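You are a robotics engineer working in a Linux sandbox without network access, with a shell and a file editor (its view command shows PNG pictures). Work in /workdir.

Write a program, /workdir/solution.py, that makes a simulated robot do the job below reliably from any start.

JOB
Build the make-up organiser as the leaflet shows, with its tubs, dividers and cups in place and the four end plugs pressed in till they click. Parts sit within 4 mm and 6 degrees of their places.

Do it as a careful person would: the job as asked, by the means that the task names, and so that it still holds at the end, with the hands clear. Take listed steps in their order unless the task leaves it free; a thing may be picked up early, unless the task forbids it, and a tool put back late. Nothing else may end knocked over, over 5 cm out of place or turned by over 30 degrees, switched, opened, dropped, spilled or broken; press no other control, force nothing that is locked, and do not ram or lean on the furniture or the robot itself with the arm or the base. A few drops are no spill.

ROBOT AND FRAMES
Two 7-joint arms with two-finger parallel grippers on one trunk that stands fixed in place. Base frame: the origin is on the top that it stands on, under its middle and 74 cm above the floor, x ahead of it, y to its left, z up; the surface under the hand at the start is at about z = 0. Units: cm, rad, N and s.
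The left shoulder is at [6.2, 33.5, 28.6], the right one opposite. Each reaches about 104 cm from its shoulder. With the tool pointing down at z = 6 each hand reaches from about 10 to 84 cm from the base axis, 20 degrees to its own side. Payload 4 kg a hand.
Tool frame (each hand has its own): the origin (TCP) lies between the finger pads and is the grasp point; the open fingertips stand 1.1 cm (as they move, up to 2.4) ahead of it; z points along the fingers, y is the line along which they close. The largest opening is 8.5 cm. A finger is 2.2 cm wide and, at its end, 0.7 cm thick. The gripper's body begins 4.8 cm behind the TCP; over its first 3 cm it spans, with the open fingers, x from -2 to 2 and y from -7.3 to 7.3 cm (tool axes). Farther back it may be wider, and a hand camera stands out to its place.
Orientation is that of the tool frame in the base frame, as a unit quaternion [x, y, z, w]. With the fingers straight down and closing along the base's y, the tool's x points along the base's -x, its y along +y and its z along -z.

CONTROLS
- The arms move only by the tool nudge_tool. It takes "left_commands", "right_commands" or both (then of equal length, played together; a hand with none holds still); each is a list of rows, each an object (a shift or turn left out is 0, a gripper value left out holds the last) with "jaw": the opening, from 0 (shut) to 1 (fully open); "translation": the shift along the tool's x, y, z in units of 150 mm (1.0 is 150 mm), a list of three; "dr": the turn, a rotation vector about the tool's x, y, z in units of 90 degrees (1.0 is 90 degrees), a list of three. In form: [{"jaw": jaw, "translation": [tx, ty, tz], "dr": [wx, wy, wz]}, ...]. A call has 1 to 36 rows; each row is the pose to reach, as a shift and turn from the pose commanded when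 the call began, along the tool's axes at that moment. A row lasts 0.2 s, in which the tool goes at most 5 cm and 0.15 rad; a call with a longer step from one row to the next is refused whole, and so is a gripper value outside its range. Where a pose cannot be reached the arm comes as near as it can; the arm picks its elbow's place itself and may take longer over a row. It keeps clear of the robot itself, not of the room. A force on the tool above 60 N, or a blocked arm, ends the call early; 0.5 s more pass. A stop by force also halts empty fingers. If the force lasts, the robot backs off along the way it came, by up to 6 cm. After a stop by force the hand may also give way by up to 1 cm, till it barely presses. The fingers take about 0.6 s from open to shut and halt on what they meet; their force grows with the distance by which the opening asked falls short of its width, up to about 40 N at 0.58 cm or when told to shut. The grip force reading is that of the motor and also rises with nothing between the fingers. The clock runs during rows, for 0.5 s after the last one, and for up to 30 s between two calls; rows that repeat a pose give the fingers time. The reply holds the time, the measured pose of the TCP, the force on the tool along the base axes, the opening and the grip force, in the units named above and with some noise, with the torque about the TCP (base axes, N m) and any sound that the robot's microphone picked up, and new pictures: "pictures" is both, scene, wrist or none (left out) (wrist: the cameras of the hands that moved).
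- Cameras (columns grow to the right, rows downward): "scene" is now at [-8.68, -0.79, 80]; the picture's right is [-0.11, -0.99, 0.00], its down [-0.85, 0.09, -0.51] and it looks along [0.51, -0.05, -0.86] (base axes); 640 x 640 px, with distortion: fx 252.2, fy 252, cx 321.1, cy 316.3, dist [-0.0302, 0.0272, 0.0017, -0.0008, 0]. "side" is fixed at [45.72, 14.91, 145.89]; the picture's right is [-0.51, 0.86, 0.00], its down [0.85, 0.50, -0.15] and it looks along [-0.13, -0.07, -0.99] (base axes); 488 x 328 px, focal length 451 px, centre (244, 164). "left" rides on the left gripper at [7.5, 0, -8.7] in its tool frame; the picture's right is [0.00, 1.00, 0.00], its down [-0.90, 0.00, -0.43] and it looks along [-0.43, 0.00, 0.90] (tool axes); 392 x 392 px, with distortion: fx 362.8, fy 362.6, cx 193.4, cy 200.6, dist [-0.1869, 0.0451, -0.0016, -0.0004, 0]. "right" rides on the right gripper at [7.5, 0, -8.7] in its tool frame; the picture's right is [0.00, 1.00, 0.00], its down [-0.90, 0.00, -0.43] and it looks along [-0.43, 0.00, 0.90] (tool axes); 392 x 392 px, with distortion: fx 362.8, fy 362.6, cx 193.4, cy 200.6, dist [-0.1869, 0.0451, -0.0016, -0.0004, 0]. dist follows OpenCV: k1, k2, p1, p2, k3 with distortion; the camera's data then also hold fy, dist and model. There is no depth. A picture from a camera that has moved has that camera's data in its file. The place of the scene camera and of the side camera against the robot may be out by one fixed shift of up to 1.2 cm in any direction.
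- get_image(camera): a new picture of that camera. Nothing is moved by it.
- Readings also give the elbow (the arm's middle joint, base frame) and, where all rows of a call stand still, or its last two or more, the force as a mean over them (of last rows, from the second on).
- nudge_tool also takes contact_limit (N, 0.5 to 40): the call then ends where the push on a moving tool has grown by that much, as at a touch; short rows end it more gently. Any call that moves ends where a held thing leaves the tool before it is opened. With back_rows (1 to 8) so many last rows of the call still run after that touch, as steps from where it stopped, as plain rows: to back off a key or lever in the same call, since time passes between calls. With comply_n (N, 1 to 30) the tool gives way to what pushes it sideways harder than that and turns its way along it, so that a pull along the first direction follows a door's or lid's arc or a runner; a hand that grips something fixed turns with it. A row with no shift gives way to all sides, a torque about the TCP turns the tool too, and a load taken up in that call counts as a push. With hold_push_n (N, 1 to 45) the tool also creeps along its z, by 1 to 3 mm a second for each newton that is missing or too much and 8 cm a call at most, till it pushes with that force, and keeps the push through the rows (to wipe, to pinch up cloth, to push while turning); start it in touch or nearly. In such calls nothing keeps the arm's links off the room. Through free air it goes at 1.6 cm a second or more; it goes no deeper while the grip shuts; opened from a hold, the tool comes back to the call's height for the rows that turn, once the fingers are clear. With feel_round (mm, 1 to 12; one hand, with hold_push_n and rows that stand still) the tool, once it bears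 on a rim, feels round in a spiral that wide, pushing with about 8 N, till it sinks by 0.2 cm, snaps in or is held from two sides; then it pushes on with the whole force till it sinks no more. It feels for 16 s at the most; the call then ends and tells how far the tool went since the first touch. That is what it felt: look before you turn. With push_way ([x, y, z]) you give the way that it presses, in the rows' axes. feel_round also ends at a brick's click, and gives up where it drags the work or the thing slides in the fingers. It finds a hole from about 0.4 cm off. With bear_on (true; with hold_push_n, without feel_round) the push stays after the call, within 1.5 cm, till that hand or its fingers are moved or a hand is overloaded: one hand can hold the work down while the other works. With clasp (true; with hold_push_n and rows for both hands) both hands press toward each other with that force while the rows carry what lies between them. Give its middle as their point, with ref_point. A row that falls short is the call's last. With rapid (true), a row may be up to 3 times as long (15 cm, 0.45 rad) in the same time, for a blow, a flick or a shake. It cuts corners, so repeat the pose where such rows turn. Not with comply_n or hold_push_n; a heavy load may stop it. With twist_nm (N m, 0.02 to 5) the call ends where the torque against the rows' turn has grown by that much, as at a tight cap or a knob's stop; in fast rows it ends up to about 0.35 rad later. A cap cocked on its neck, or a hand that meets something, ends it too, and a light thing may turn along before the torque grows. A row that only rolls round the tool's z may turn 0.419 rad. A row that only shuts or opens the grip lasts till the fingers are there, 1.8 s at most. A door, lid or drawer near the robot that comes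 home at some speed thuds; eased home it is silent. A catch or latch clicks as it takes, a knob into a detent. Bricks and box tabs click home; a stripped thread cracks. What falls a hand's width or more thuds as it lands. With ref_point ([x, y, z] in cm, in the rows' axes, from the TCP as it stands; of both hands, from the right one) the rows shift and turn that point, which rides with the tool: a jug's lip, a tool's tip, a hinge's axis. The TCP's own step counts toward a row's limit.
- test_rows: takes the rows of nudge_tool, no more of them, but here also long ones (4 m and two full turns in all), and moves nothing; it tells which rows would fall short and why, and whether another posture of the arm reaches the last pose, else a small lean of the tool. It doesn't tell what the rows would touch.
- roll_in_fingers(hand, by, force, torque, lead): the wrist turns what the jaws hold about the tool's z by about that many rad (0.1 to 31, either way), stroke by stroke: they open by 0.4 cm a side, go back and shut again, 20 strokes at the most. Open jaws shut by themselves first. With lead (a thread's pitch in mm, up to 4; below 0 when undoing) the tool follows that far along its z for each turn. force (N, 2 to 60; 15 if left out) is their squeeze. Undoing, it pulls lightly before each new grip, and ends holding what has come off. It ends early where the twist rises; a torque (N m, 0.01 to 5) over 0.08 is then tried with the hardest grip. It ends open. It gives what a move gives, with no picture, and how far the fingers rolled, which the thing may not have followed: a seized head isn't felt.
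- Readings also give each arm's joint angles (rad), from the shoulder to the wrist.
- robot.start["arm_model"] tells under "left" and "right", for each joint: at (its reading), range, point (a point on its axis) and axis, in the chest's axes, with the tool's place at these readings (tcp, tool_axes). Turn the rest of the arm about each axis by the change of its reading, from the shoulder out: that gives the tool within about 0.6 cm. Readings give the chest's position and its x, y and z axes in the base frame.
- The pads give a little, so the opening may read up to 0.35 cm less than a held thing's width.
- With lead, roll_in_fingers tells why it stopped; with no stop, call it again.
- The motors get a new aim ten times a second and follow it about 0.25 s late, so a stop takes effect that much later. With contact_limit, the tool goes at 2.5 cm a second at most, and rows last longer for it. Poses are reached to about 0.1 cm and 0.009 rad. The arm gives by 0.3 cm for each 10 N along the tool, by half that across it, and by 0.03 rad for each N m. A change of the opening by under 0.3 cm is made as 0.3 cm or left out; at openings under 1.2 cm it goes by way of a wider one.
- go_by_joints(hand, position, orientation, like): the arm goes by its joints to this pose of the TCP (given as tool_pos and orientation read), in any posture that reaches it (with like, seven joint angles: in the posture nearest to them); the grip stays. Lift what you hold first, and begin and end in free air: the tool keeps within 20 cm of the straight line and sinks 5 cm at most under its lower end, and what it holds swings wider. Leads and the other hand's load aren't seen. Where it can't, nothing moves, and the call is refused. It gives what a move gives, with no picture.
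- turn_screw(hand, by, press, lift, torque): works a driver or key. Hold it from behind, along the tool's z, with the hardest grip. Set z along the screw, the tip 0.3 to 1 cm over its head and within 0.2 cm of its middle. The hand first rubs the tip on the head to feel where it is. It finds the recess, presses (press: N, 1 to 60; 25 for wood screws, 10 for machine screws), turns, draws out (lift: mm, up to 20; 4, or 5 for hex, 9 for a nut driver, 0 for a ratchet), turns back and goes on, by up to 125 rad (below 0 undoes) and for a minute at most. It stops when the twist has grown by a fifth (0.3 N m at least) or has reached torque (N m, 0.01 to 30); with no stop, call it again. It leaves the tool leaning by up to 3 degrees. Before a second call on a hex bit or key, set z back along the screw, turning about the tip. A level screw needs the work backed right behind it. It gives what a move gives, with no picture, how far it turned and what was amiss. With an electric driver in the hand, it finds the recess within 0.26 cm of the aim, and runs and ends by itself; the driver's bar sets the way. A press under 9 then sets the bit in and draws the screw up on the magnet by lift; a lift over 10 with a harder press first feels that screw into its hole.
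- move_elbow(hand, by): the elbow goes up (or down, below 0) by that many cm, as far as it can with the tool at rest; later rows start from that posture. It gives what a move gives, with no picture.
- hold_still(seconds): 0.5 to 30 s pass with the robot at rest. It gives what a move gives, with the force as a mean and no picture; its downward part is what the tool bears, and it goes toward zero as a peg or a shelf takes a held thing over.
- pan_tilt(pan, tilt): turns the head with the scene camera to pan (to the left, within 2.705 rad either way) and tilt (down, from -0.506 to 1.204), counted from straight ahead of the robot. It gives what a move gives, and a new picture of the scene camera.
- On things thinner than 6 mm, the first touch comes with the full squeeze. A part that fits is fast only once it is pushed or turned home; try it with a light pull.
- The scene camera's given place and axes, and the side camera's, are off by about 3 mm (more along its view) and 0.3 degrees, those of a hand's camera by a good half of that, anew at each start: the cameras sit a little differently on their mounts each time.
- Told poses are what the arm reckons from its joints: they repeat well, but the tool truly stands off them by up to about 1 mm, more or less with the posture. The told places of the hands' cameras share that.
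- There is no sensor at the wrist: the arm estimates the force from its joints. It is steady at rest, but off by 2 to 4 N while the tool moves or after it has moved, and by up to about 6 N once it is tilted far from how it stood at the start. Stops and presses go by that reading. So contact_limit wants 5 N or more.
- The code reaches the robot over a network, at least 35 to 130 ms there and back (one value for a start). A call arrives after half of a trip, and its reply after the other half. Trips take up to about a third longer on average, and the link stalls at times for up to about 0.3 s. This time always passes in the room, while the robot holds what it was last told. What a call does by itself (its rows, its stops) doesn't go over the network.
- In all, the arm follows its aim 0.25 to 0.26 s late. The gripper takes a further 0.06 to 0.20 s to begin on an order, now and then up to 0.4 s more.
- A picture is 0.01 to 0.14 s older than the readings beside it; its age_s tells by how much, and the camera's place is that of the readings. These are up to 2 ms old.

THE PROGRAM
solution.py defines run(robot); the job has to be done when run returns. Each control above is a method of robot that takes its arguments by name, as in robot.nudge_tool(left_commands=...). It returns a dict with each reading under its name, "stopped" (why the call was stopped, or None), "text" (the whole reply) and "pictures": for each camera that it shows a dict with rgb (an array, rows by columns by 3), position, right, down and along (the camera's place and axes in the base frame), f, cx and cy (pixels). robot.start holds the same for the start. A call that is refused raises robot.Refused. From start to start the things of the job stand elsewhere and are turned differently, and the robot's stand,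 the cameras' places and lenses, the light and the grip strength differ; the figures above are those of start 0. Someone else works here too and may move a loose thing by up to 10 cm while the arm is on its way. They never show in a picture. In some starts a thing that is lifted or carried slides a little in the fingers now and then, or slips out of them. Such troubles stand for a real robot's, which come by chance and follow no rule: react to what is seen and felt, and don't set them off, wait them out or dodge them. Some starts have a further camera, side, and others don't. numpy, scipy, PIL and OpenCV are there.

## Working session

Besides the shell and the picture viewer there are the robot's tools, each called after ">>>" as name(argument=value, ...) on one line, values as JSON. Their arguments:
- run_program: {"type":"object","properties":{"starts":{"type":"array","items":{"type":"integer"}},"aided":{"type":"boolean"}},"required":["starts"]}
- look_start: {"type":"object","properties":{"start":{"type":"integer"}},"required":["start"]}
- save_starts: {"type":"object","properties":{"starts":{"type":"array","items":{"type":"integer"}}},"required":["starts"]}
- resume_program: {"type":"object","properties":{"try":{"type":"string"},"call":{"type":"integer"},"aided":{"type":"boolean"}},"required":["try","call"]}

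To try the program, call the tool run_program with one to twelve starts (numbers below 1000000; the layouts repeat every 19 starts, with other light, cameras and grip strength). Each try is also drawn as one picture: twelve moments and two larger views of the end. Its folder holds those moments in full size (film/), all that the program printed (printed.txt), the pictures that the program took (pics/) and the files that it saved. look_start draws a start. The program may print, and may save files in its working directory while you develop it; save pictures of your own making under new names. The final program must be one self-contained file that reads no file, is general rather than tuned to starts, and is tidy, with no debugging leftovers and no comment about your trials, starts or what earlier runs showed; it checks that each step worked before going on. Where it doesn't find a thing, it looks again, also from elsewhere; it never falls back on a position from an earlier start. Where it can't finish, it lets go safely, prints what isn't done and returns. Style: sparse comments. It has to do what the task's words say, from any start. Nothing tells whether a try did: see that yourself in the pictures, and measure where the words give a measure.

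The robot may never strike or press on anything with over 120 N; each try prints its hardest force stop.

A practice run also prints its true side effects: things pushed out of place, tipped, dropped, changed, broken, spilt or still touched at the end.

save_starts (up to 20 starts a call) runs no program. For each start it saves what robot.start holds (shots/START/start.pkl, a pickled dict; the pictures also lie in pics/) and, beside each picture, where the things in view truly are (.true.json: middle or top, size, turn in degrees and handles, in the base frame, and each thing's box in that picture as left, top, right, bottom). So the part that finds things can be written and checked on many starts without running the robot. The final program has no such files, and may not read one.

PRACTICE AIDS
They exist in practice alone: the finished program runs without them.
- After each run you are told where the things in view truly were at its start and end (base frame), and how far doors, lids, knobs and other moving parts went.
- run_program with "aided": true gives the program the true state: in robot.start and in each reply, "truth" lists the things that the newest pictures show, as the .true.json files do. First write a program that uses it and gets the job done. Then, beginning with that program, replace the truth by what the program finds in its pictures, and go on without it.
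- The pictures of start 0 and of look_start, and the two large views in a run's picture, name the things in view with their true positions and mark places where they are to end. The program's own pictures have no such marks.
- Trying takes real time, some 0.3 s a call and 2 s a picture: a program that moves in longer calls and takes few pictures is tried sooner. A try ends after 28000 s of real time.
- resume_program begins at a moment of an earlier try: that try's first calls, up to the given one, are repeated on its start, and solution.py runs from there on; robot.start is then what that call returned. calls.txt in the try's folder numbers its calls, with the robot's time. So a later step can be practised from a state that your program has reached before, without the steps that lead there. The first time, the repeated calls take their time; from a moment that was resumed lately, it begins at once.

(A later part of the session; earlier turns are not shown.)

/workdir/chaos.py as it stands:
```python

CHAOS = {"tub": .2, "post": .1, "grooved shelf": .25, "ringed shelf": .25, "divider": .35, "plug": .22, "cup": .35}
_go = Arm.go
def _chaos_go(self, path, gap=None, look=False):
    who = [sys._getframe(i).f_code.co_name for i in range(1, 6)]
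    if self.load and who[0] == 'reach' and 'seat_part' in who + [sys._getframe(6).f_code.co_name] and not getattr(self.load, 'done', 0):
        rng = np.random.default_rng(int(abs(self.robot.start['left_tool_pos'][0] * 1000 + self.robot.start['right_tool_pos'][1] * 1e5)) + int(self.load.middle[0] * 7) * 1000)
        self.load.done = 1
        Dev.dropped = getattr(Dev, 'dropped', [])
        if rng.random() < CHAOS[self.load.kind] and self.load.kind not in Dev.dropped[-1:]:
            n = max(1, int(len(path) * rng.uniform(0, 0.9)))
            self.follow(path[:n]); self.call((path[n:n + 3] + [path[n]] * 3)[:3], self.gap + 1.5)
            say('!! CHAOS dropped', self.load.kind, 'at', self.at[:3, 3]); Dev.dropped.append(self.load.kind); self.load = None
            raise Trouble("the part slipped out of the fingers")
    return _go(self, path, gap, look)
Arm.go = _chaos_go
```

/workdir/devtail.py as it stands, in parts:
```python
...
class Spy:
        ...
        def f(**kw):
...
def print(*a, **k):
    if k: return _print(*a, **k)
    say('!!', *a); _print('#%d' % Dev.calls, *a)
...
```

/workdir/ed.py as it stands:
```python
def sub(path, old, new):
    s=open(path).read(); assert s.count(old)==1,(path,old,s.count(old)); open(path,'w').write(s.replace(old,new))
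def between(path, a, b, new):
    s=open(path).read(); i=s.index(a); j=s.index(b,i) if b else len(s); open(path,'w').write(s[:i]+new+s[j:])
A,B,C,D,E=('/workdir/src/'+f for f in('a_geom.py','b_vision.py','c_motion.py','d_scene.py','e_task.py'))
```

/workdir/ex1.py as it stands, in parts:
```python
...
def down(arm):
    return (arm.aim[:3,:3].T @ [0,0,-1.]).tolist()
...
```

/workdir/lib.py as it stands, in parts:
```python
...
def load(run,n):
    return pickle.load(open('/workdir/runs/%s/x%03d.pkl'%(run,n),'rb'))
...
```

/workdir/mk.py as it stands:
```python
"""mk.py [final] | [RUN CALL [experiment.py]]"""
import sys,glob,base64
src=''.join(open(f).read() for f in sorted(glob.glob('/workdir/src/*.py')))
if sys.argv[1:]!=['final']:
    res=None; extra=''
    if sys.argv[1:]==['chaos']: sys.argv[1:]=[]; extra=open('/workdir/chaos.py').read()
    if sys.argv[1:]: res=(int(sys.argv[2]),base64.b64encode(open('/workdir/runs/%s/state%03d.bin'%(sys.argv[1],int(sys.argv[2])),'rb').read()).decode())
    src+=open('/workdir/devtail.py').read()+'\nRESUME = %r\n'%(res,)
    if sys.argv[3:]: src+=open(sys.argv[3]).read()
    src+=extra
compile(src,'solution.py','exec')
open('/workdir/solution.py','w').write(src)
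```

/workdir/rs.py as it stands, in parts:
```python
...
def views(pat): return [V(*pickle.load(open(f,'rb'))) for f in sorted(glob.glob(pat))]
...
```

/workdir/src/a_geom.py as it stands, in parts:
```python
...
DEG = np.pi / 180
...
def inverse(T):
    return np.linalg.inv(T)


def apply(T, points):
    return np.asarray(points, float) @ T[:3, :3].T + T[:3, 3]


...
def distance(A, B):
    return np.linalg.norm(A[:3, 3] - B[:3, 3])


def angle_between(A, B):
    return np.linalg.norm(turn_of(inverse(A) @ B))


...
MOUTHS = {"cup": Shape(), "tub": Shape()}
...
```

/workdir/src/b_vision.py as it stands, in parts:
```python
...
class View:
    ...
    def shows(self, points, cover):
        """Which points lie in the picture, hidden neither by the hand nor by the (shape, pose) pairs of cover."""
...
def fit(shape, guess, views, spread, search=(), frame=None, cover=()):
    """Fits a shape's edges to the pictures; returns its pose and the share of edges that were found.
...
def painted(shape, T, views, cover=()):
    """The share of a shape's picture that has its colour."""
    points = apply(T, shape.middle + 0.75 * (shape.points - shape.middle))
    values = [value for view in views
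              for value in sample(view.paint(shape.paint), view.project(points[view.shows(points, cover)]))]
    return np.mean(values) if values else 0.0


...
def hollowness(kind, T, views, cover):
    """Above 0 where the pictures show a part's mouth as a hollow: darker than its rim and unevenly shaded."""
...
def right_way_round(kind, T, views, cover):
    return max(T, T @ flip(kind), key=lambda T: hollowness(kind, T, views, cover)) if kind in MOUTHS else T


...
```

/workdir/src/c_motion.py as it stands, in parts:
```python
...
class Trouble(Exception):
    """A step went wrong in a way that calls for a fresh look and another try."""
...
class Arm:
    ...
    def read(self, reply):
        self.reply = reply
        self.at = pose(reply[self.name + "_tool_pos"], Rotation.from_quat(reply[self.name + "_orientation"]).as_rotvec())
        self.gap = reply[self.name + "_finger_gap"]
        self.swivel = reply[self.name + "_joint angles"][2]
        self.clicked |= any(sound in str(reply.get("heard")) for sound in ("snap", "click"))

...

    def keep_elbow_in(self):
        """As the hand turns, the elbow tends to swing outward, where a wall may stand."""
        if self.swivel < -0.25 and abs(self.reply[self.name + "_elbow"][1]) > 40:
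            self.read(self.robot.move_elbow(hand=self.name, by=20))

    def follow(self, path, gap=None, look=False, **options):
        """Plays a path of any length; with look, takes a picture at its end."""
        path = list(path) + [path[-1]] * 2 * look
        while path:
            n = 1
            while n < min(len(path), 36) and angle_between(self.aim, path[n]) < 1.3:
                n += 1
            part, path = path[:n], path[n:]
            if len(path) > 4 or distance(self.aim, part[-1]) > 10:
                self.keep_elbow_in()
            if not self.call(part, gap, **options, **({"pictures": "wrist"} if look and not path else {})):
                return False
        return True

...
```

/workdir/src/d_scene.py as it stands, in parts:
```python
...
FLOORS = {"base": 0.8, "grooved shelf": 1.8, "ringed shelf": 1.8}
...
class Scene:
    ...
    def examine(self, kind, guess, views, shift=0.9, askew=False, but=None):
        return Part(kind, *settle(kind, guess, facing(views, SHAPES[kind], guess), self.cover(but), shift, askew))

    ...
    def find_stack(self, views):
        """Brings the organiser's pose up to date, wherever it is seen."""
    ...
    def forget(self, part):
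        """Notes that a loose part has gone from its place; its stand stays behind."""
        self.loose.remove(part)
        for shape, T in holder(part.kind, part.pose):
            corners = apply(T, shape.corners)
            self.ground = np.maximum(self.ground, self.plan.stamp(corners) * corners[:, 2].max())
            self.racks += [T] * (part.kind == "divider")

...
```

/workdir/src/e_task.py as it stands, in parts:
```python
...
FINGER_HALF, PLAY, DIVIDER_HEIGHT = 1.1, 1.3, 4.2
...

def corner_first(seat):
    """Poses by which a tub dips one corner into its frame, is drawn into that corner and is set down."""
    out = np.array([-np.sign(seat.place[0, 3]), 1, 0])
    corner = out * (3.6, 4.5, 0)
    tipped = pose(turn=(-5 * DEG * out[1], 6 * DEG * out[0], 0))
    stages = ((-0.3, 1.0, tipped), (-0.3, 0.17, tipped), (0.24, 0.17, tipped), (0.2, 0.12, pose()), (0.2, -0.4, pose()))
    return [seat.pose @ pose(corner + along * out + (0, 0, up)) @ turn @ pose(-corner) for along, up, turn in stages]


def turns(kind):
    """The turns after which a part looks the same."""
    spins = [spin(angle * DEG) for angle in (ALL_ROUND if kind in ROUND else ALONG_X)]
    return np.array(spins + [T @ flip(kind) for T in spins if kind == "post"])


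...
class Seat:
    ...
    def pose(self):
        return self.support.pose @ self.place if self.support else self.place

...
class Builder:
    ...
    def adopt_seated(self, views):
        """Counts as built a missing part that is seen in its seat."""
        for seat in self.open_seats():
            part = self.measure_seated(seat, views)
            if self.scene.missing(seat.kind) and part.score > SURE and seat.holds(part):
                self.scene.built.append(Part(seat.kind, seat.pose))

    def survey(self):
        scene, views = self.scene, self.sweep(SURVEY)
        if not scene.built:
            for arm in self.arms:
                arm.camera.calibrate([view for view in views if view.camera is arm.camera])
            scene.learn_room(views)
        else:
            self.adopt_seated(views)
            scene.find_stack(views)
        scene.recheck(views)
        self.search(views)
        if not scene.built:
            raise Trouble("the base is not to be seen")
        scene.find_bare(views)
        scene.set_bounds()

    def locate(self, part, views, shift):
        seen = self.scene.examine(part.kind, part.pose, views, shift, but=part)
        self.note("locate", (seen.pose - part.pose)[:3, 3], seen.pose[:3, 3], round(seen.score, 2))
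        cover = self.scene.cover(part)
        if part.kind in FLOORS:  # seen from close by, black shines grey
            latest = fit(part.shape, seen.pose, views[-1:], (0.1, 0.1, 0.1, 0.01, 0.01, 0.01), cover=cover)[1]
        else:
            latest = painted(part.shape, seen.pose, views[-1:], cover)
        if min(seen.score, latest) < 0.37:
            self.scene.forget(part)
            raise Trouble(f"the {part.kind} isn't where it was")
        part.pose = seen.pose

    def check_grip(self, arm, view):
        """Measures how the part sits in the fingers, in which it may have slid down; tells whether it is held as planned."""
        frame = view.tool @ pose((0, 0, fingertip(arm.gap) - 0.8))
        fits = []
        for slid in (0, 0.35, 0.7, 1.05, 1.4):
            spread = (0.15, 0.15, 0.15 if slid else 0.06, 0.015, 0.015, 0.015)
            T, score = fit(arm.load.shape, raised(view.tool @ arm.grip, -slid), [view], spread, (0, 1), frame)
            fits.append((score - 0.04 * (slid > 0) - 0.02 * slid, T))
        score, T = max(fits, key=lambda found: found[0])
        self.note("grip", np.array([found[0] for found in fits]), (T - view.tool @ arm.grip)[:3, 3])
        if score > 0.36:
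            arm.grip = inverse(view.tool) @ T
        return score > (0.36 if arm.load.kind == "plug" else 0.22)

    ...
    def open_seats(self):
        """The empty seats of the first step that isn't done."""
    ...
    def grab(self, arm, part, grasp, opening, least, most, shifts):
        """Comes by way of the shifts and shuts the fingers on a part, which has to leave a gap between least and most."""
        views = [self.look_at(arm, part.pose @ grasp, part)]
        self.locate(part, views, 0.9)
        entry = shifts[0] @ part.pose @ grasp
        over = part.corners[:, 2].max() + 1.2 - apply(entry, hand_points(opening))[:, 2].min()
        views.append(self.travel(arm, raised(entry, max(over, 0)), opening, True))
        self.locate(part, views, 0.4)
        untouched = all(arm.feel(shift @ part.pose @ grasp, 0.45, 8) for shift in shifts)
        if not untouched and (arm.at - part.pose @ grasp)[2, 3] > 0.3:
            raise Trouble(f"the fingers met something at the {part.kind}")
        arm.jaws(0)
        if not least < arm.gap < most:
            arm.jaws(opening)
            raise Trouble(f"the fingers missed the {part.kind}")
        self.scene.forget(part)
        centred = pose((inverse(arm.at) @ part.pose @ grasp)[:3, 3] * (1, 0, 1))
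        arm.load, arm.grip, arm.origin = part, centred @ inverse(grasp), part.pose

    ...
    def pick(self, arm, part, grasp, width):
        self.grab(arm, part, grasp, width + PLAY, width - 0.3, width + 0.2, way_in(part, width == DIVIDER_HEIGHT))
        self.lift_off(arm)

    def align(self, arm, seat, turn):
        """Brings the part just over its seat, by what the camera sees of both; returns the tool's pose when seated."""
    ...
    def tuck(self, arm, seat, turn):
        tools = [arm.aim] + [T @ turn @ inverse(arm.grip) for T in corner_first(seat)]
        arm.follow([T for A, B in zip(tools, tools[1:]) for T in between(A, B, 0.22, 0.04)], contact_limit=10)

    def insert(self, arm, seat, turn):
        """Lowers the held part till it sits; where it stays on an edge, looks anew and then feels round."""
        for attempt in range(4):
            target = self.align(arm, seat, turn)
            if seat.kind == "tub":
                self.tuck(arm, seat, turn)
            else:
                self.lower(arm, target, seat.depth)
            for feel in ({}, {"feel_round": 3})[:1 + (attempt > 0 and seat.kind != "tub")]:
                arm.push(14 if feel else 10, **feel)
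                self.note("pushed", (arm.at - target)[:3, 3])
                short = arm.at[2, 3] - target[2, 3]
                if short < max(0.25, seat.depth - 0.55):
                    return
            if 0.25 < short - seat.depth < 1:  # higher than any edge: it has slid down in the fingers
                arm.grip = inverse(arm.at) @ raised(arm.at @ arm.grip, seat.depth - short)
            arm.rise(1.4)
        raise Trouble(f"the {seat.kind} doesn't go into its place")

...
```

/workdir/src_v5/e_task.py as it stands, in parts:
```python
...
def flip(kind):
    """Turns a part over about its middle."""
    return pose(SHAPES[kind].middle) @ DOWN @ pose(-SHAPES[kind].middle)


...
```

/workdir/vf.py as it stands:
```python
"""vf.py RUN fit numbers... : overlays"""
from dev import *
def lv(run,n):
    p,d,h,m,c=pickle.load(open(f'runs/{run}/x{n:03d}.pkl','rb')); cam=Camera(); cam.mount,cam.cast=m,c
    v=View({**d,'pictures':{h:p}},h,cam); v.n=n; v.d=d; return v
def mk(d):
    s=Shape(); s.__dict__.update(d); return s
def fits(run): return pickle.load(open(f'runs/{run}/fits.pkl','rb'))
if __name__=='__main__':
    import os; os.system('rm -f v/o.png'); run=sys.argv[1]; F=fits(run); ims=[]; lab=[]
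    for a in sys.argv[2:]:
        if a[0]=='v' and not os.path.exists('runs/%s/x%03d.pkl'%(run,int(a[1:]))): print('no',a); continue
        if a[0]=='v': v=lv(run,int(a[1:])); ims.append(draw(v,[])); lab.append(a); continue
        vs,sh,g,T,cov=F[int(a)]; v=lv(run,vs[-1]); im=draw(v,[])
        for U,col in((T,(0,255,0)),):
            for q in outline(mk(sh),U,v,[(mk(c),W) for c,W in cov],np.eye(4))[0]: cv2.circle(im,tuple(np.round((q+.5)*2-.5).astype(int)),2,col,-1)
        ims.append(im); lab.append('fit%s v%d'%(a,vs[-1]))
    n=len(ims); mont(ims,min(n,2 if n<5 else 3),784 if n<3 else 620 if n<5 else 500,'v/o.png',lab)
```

View /workdir/v/o.png

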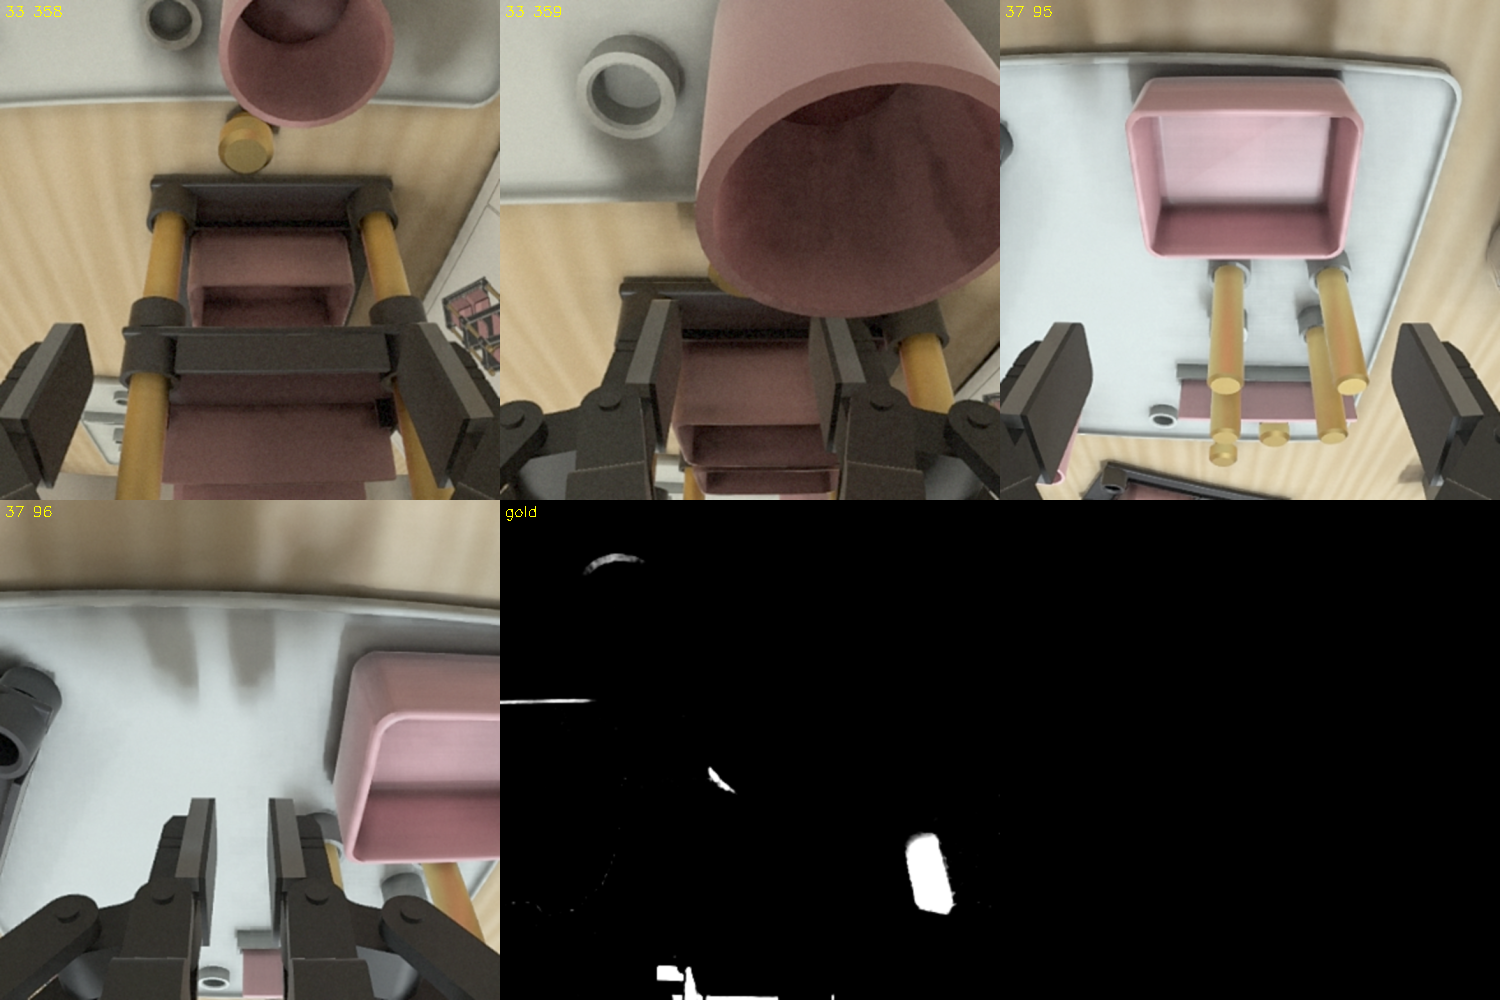

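```bash
cd /workdir && cat > q4.py <<'E'
from st import *
import glob,re
for run in sorted(glob.glob('runs/031_*')):
    E=pickle.load(open(run+'/errs.pkl','rb')); out=[]
    for side in('left','right'):
        e=[(c,q) for c,n,a,p,at,r,o,q in E if n==side]
        ey=np.array([33-42.08*np.sin(q[1])*np.sin(q[0]) for c,q in e]); k=ey.argsort()[::-1][:3]
        out.append(side[0]+' '+' '.join('#%d %.0f(q3 %.1f<-%.1f,%.0f)'%(e[i][0],ey[i],e[i][1][2],e[i-1][1][2],ey[i-1]) for i in k))
    t=open(run+'/log.txt').read()
    print(run[-2:],' | '.join(out),'moves',t.count('move_ '))
for run in sorted(glob.glob('runs/031_*'))+sorted(glob.glob('runs/019_*')):
    t=open(run+'/log.txt').read()
    for m in re.finditer(r'job \w+ (\w{3}).*\n(?:  #.*\n)*\s+locate.* ([-.\d]+)\n(?:  #.*\n)*\s+locate.* ([-.\d]+)\n(!!)?',t):
        k,a,b,x=m.groups(); a,b=float(a),float(b)
        if b<.82*a or x: print(run[-11:],k,a,b,x)
E
python q4.py
```

```text
30 l #159 40(q3 0.2<-0.2,39) #160 40(q3 0.2<-0.2,40) #161 39(q3 0.2<-0.2,40) | r #2 46(q3 -1.4<-0.2,34) #57 44(q3 -0.0<--0.1,43) #58 44(q3 -0.0<--0.0,44) moves 2
31 l #144 45(q3 0.0<-0.0,45) #143 45(q3 0.0<-0.0,44) #145 44(q3 0.0<-0.0,45) | r #282 46(q3 -1.0<--1.0,41) #281 41(q3 -1.0<--0.7,31) #291 38(q3 -0.4<--0.4,33) moves 0
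32 l #66 42(q3 0.2<-0.2,42) #65 42(q3 0.2<-0.2,41) #334 42(q3 -0.2<--0.2,41) | r #80 39(q3 0.2<-0.2,39) #79 39(q3 0.2<-0.3,36) #257 38(q3 0.1<-0.1,38) moves 0
33 l #68 43(q3 0.2<-0.2,41) #69 43(q3 0.2<-0.2,43) #70 42(q3 0.2<-0.2,43) | r #197 39(q3 -0.4<--0.6,38) #88 38(q3 0.0<-0.0,38) #87 38(q3 0.0<-0.0,37) moves 0
34 l #67 47(q3 0.1<-0.1,47) #66 47(q3 0.1<-0.1,45) #68 46(q3 0.1<-0.1,47) | r #406 51(q3 -1.1<--0.6,31) #444 49(q3 -0.7<--0.7,49) #443 49(q3 -0.7<--0.7,48) moves 3
35 l #77 38(q3 0.1<-0.1,37) #78 38(q3 0.1<-0.1,38) #76 37(q3 0.1<-0.0,35) | r #2 49(q3 -1.5<-0.2,34) #63 35(q3 -0.0<--0.1,35) #62 35(q3 -0.1<--0.4,34) moves 0
37 l #83 45(q3 0.1<-0.1,45) #82 45(q3 0.1<-0.1,43) #84 44(q3 0.1<-0.1,45) | r #97 44(q3 -0.0<-0.1,41) #98 44(q3 -0.0<--0.0,44) #99 41(q3 0.0<--0.0,44) moves 1
38 l #257 38(q3 -0.3<--0.5,36) #263 38(q3 -0.3<--0.5,36) #62 37(q3 -0.1<--0.1,36) | r #2 50(q3 -1.6<-0.1,35) #107 44(q3 -0.4<--0.5,44) #108 44(q3 -0.4<--0.4,44) moves 1
39 l #4 35(q3 0.1<-0.8,28) #117 35(q3 -0.3<--0.3,32) #79 34(q3 -0.3<--0.3,32) | r #76 35(q3 0.1<--0.2,33) #6 35(q3 0.1<--0.2,28) #126 34(q3 -0.3<--0.3,32) moves 0
40 l #142 48(q3 0.1<-0.1,48) #141 48(q3 0.1<-0.1,47) #140 47(q3 0.1<-0.2,40) | r #76 37(q3 -0.0<--0.1,36) #77 37(q3 -0.0<--0.0,37) #78 36(q3 -0.1<--0.0,37) moves 0
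41 l #200 40(q3 0.2<-0.2,38) #201 40(q3 0.2<-0.2,40) #82 39(q3 0.2<-0.2,39) | r #2 46(q3 -1.4<-0.3,33) #248 37(q3 0.0<-0.0,37) #247 37(q3 0.0<-0.0,37) moves 0
42 l #55 41(q3 0.0<-0.0,41) #54 41(q3 0.0<-0.0,40) #56 40(q3 0.0<-0.0,41) | r #71 41(q3 0.1<-0.1,40) #72 41(q3 0.1<-0.1,41) #73 41(q3 0.1<-0.1,41) moves 0
031_start33 plu 0.82 0.81 !!
031_start33 plu 0.81 0.81 !!
031_start33 plu 0.81 0.81 !!
031_start33 plu 0.81 0.81 !!
031_start33 plu 0.8 0.8 !!
031_start33 plu 0.78 0.78 !!
031_start37 tub 0.8 0.48 None
019_start20 plu 0.84 0.3 !!
019_start22 div 0.55 0.45 None
019_start25 plu 0.41 0.34 !!
019_start29 plu 0.8 0.64 None
019_start36 div 0.54 0.43 None
```

```bash
cd /workdir && cp -r src src_v6 && python - <<'E'
from ed import *
sub(B,'''    return max(T, T @ flip(kind), key=lambda T: hollowness(kind, T, views, cover)) if kind in MOUTHS else T
''','''    """The pose or its flip, by where the mouth is seen. A shallow tub shows little of it and is taken to stand."""
    if kind not in MOUTHS:
        return T
    return max(T, T @ flip(kind), key=lambda T: hollowness(kind, T, views, cover) + (kind == "tub") * T[2, 2])
''')
between(C,'    def keep_elbow_in','    def follow','''    def keep_elbow_in(self, target):
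        """As the hand turns, the elbow tends to swing outward, where a wall may stand."""
        wide = abs(self.reply[self.name + "_elbow"][1]) > 40
        if self.swivel < -0.25 and wide or self.swivel < -0.5 and self.side * target[1, 3] > 10:
            self.read(self.robot.move_elbow(hand=self.name, by=20))

''')
sub(C,'''            if len(path) > 4 or distance(self.aim, part[-1]) > 10:
                self.keep_elbow_in()
''','''            if len(path) > 4 or distance(self.aim, part[-1]) + 15 * angle_between(self.aim, part[-1]) > 12:
                self.keep_elbow_in(part[-1])
''')
between(E,'def corner_first','def turns','''def corner_first(seat, hold):
    """Poses by which a tub dips the corner next to the hold into its frame, is drawn into that corner and is set down."""
    out = np.copysign((1, 1, 0), hold[:3, 3])
    corner = out * (3.6, 4.5, 0)
    tipped = pose(turn=(-5 * DEG * out[1], 6 * DEG * out[0], 0))
    stages = ((-0.3, 1.0, tipped), (-0.3, 0.03, tipped), (0.24, 0.03, tipped), (0.1, 0.03, pose()), (0.1, -0.4, pose()))
    return [seat.pose @ pose(corner + along * out + (0, 0, up)) @ turn @ pose(-corner) for along, up, turn in stages]


''')
sub(E,'''        tools = [arm.aim] + [T @ turn @ inverse(arm.grip) for T in corner_first(seat)]
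''','''        hold = turn @ inverse(arm.grip)
        tools = [arm.aim] + [T @ hold for T in corner_first(seat, hold)]
''')
sub(E,'''            target = self.align(arm, seat, turn)
            if seat.kind == "tub":''','''            target, gap = self.align(arm, seat, turn), arm.gap
            if seat.kind == "tub":''')
sub(E,'''                short = arm.at[2, 3] - target[2, 3]
                if short < max(0.25, seat.depth - 0.55):
''','''                short, twisted = arm.at[2, 3] - target[2, 3], seat.kind == "tub" and arm.gap > gap + 0.05
                if short < max(0.25, seat.depth - 0.55) and not twisted:
''')
between(E,'    def locate','    def check_grip','''    def locate(self, part, views, shift, enough=0.37):
        """Measures a loose part anew and checks that the latest view still has it; returns the score."""
        seen = self.scene.examine(part.kind, part.pose, views, shift, but=part)
        self.note("locate", (seen.pose - part.pose)[:3, 3], seen.pose[:3, 3], round(seen.score, 2))
        cover = self.scene.cover(part)
        if part.kind in FLOORS:  # seen from close by, black shines grey
            gone = fit(part.shape, seen.pose, views[-1:], (0.1, 0.1, 0.1, 0.01, 0.01, 0.01), cover=cover)[1] < 0.37
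        else:
            in_sight = views[-1].shows(apply(seen.pose, part.shape.points), cover).mean() > 0.3
            gone = in_sight and painted(part.shape, seen.pose, views[-1:], cover) < 0.37
        if gone or seen.score < enough:
            self.scene.forget(part)
            raise Trouble(f"the {part.kind} isn't where it was")
        part.pose = seen.pose
        return seen.score

''')
sub(E,'''        self.locate(part, views, 0.9)
''','''        score = self.locate(part, views, 0.9)
''')
sub(E,'''        self.locate(part, views, 0.4)
''','''        self.locate(part, views, 0.4, 0.68 * score)
''')
sub(E,'width + PLAY, width - 0.3, width + 0.2,','width + PLAY, max(width / 2, width - 0.3), width + 0.2,')
sub(E,'''            self.adopt_seated(views)
            scene.find_stack(views)''','''            if self.open_seats()[0].kind != "tub":  # from afar, a tub on its frame's edge looks seated
                self.adopt_seated(views)
            scene.find_stack(views)''')
E
grep -n "open_seats()" src/e_task.py
```

```text
292:        for seat in self.open_seats():
304:            if self.open_seats()[0].kind != "tub":  # from afar, a tub on its frame's edge looks seated
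715:            seats = self.open_seats()
```

```bash
cd /workdir && python - <<'E'
from ed import *
sub(E,'''            if self.open_seats()[0].kind != "tub":  # from afar, a tub on its frame's edge looks seated
''','''            if all(seat.kind != "tub" for seat in self.open_seats()):  # from afar, a tub on an edge looks seated
''')
E
python mk.py 031_start33 355
```

```text
(no output)
```

>>> resume_program(try="031_start33", call=355, aided=true)

```text
start 33: the program ran to its end; ended at 1256 s after 58 calls; force stops 0; side effects: none; picture: runs/033_start33/film.png
truly, at the start (base frame, cm): rack base middle [43.5, 5.5, 1.3], turned -90.0 degrees; grooved shelf middle [50.8, 41.5, 2.0], turned -179.0 degrees; ringed shelf middle [53.4, -29.4, 2.0], turned -9.0 degrees; rack post middle [28.2, 37.3, 4.8], turned -90.0 degrees; rack post middle [28.2, 42.1, 4.8], turned -90.0 degrees; rack post middle [33.8, 37.3, 4.8], turned -90.0 degrees; rack post middle [33.8, 42.1, 4.8], turned -90.0 degrees; little tub middle [31.0, 48.7, 2.5], turned -90.0 degrees; brush cup middle [43.6, 26.4, 3.5], turned -17.0 degrees; shelf divider middle [31.0, 31.5, 2.6], turned -90.0 degrees; rack post middle [26.8, -24.4, 4.8], turned -95.0 degrees; rack post middle [26.4, -29.1, 4.8], turned -95.0 degrees; rack post middle [32.4, -24.8, 4.8], turned -95.0 degrees; rack post middle [32.0, -29.6, 4.8], turned -95.0 degrees; little tub middle [28.6, -35.9, 2.5], turned -95.0 degrees; brush cup middle [47.7, -16.6, 3.5], turned 169.0 degrees
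truly, at the end (base frame, cm): rack base middle [43.4, 5.5, 1.3], turned -90.0 degrees; grooved shelf middle [43.4, 5.5, 9.6], turned -90.0 degrees; ringed shelf middle [43.5, 5.4, 18.5], turned 90.0 degrees; rack post middle [48.8, -4.3, 13.9], turned -46.0 degrees; rack post middle [38.2, -4.4, 13.9], turned -139.0 degrees; rack post middle [38.2, -4.4, 5.1], turned 79.0 degrees; rack post middle [48.8, -4.3, 5.1], turned 75.0 degrees; little tub middle [43.4, 1.4, 2.8], turned -90.0 degrees; brush cup middle [43.5, 9.6, 21.6], turned 156.0 degrees; shelf divider middle [43.5, 2.0, 11.8], turned -90.0 degrees; rack post middle [48.6, 15.3, 5.1], turned 18.0 degrees; rack post middle [48.7, 15.3, 13.9], turned 50.0 degrees; rack post middle [38.0, 15.3, 5.1], turned 151.0 degrees; rack post middle [38.1, 15.2, 13.9], turned -176.0 degrees; little tub middle [43.3, 9.6, 2.8], turned 90.0 degrees; brush cup middle [43.5, 1.2, 21.6], turned 116.0 degrees
#413 built 21
#413 calls 413 real 208 s
```

```bash
cd /workdir && python mk.py
```

```text
(no output)
```

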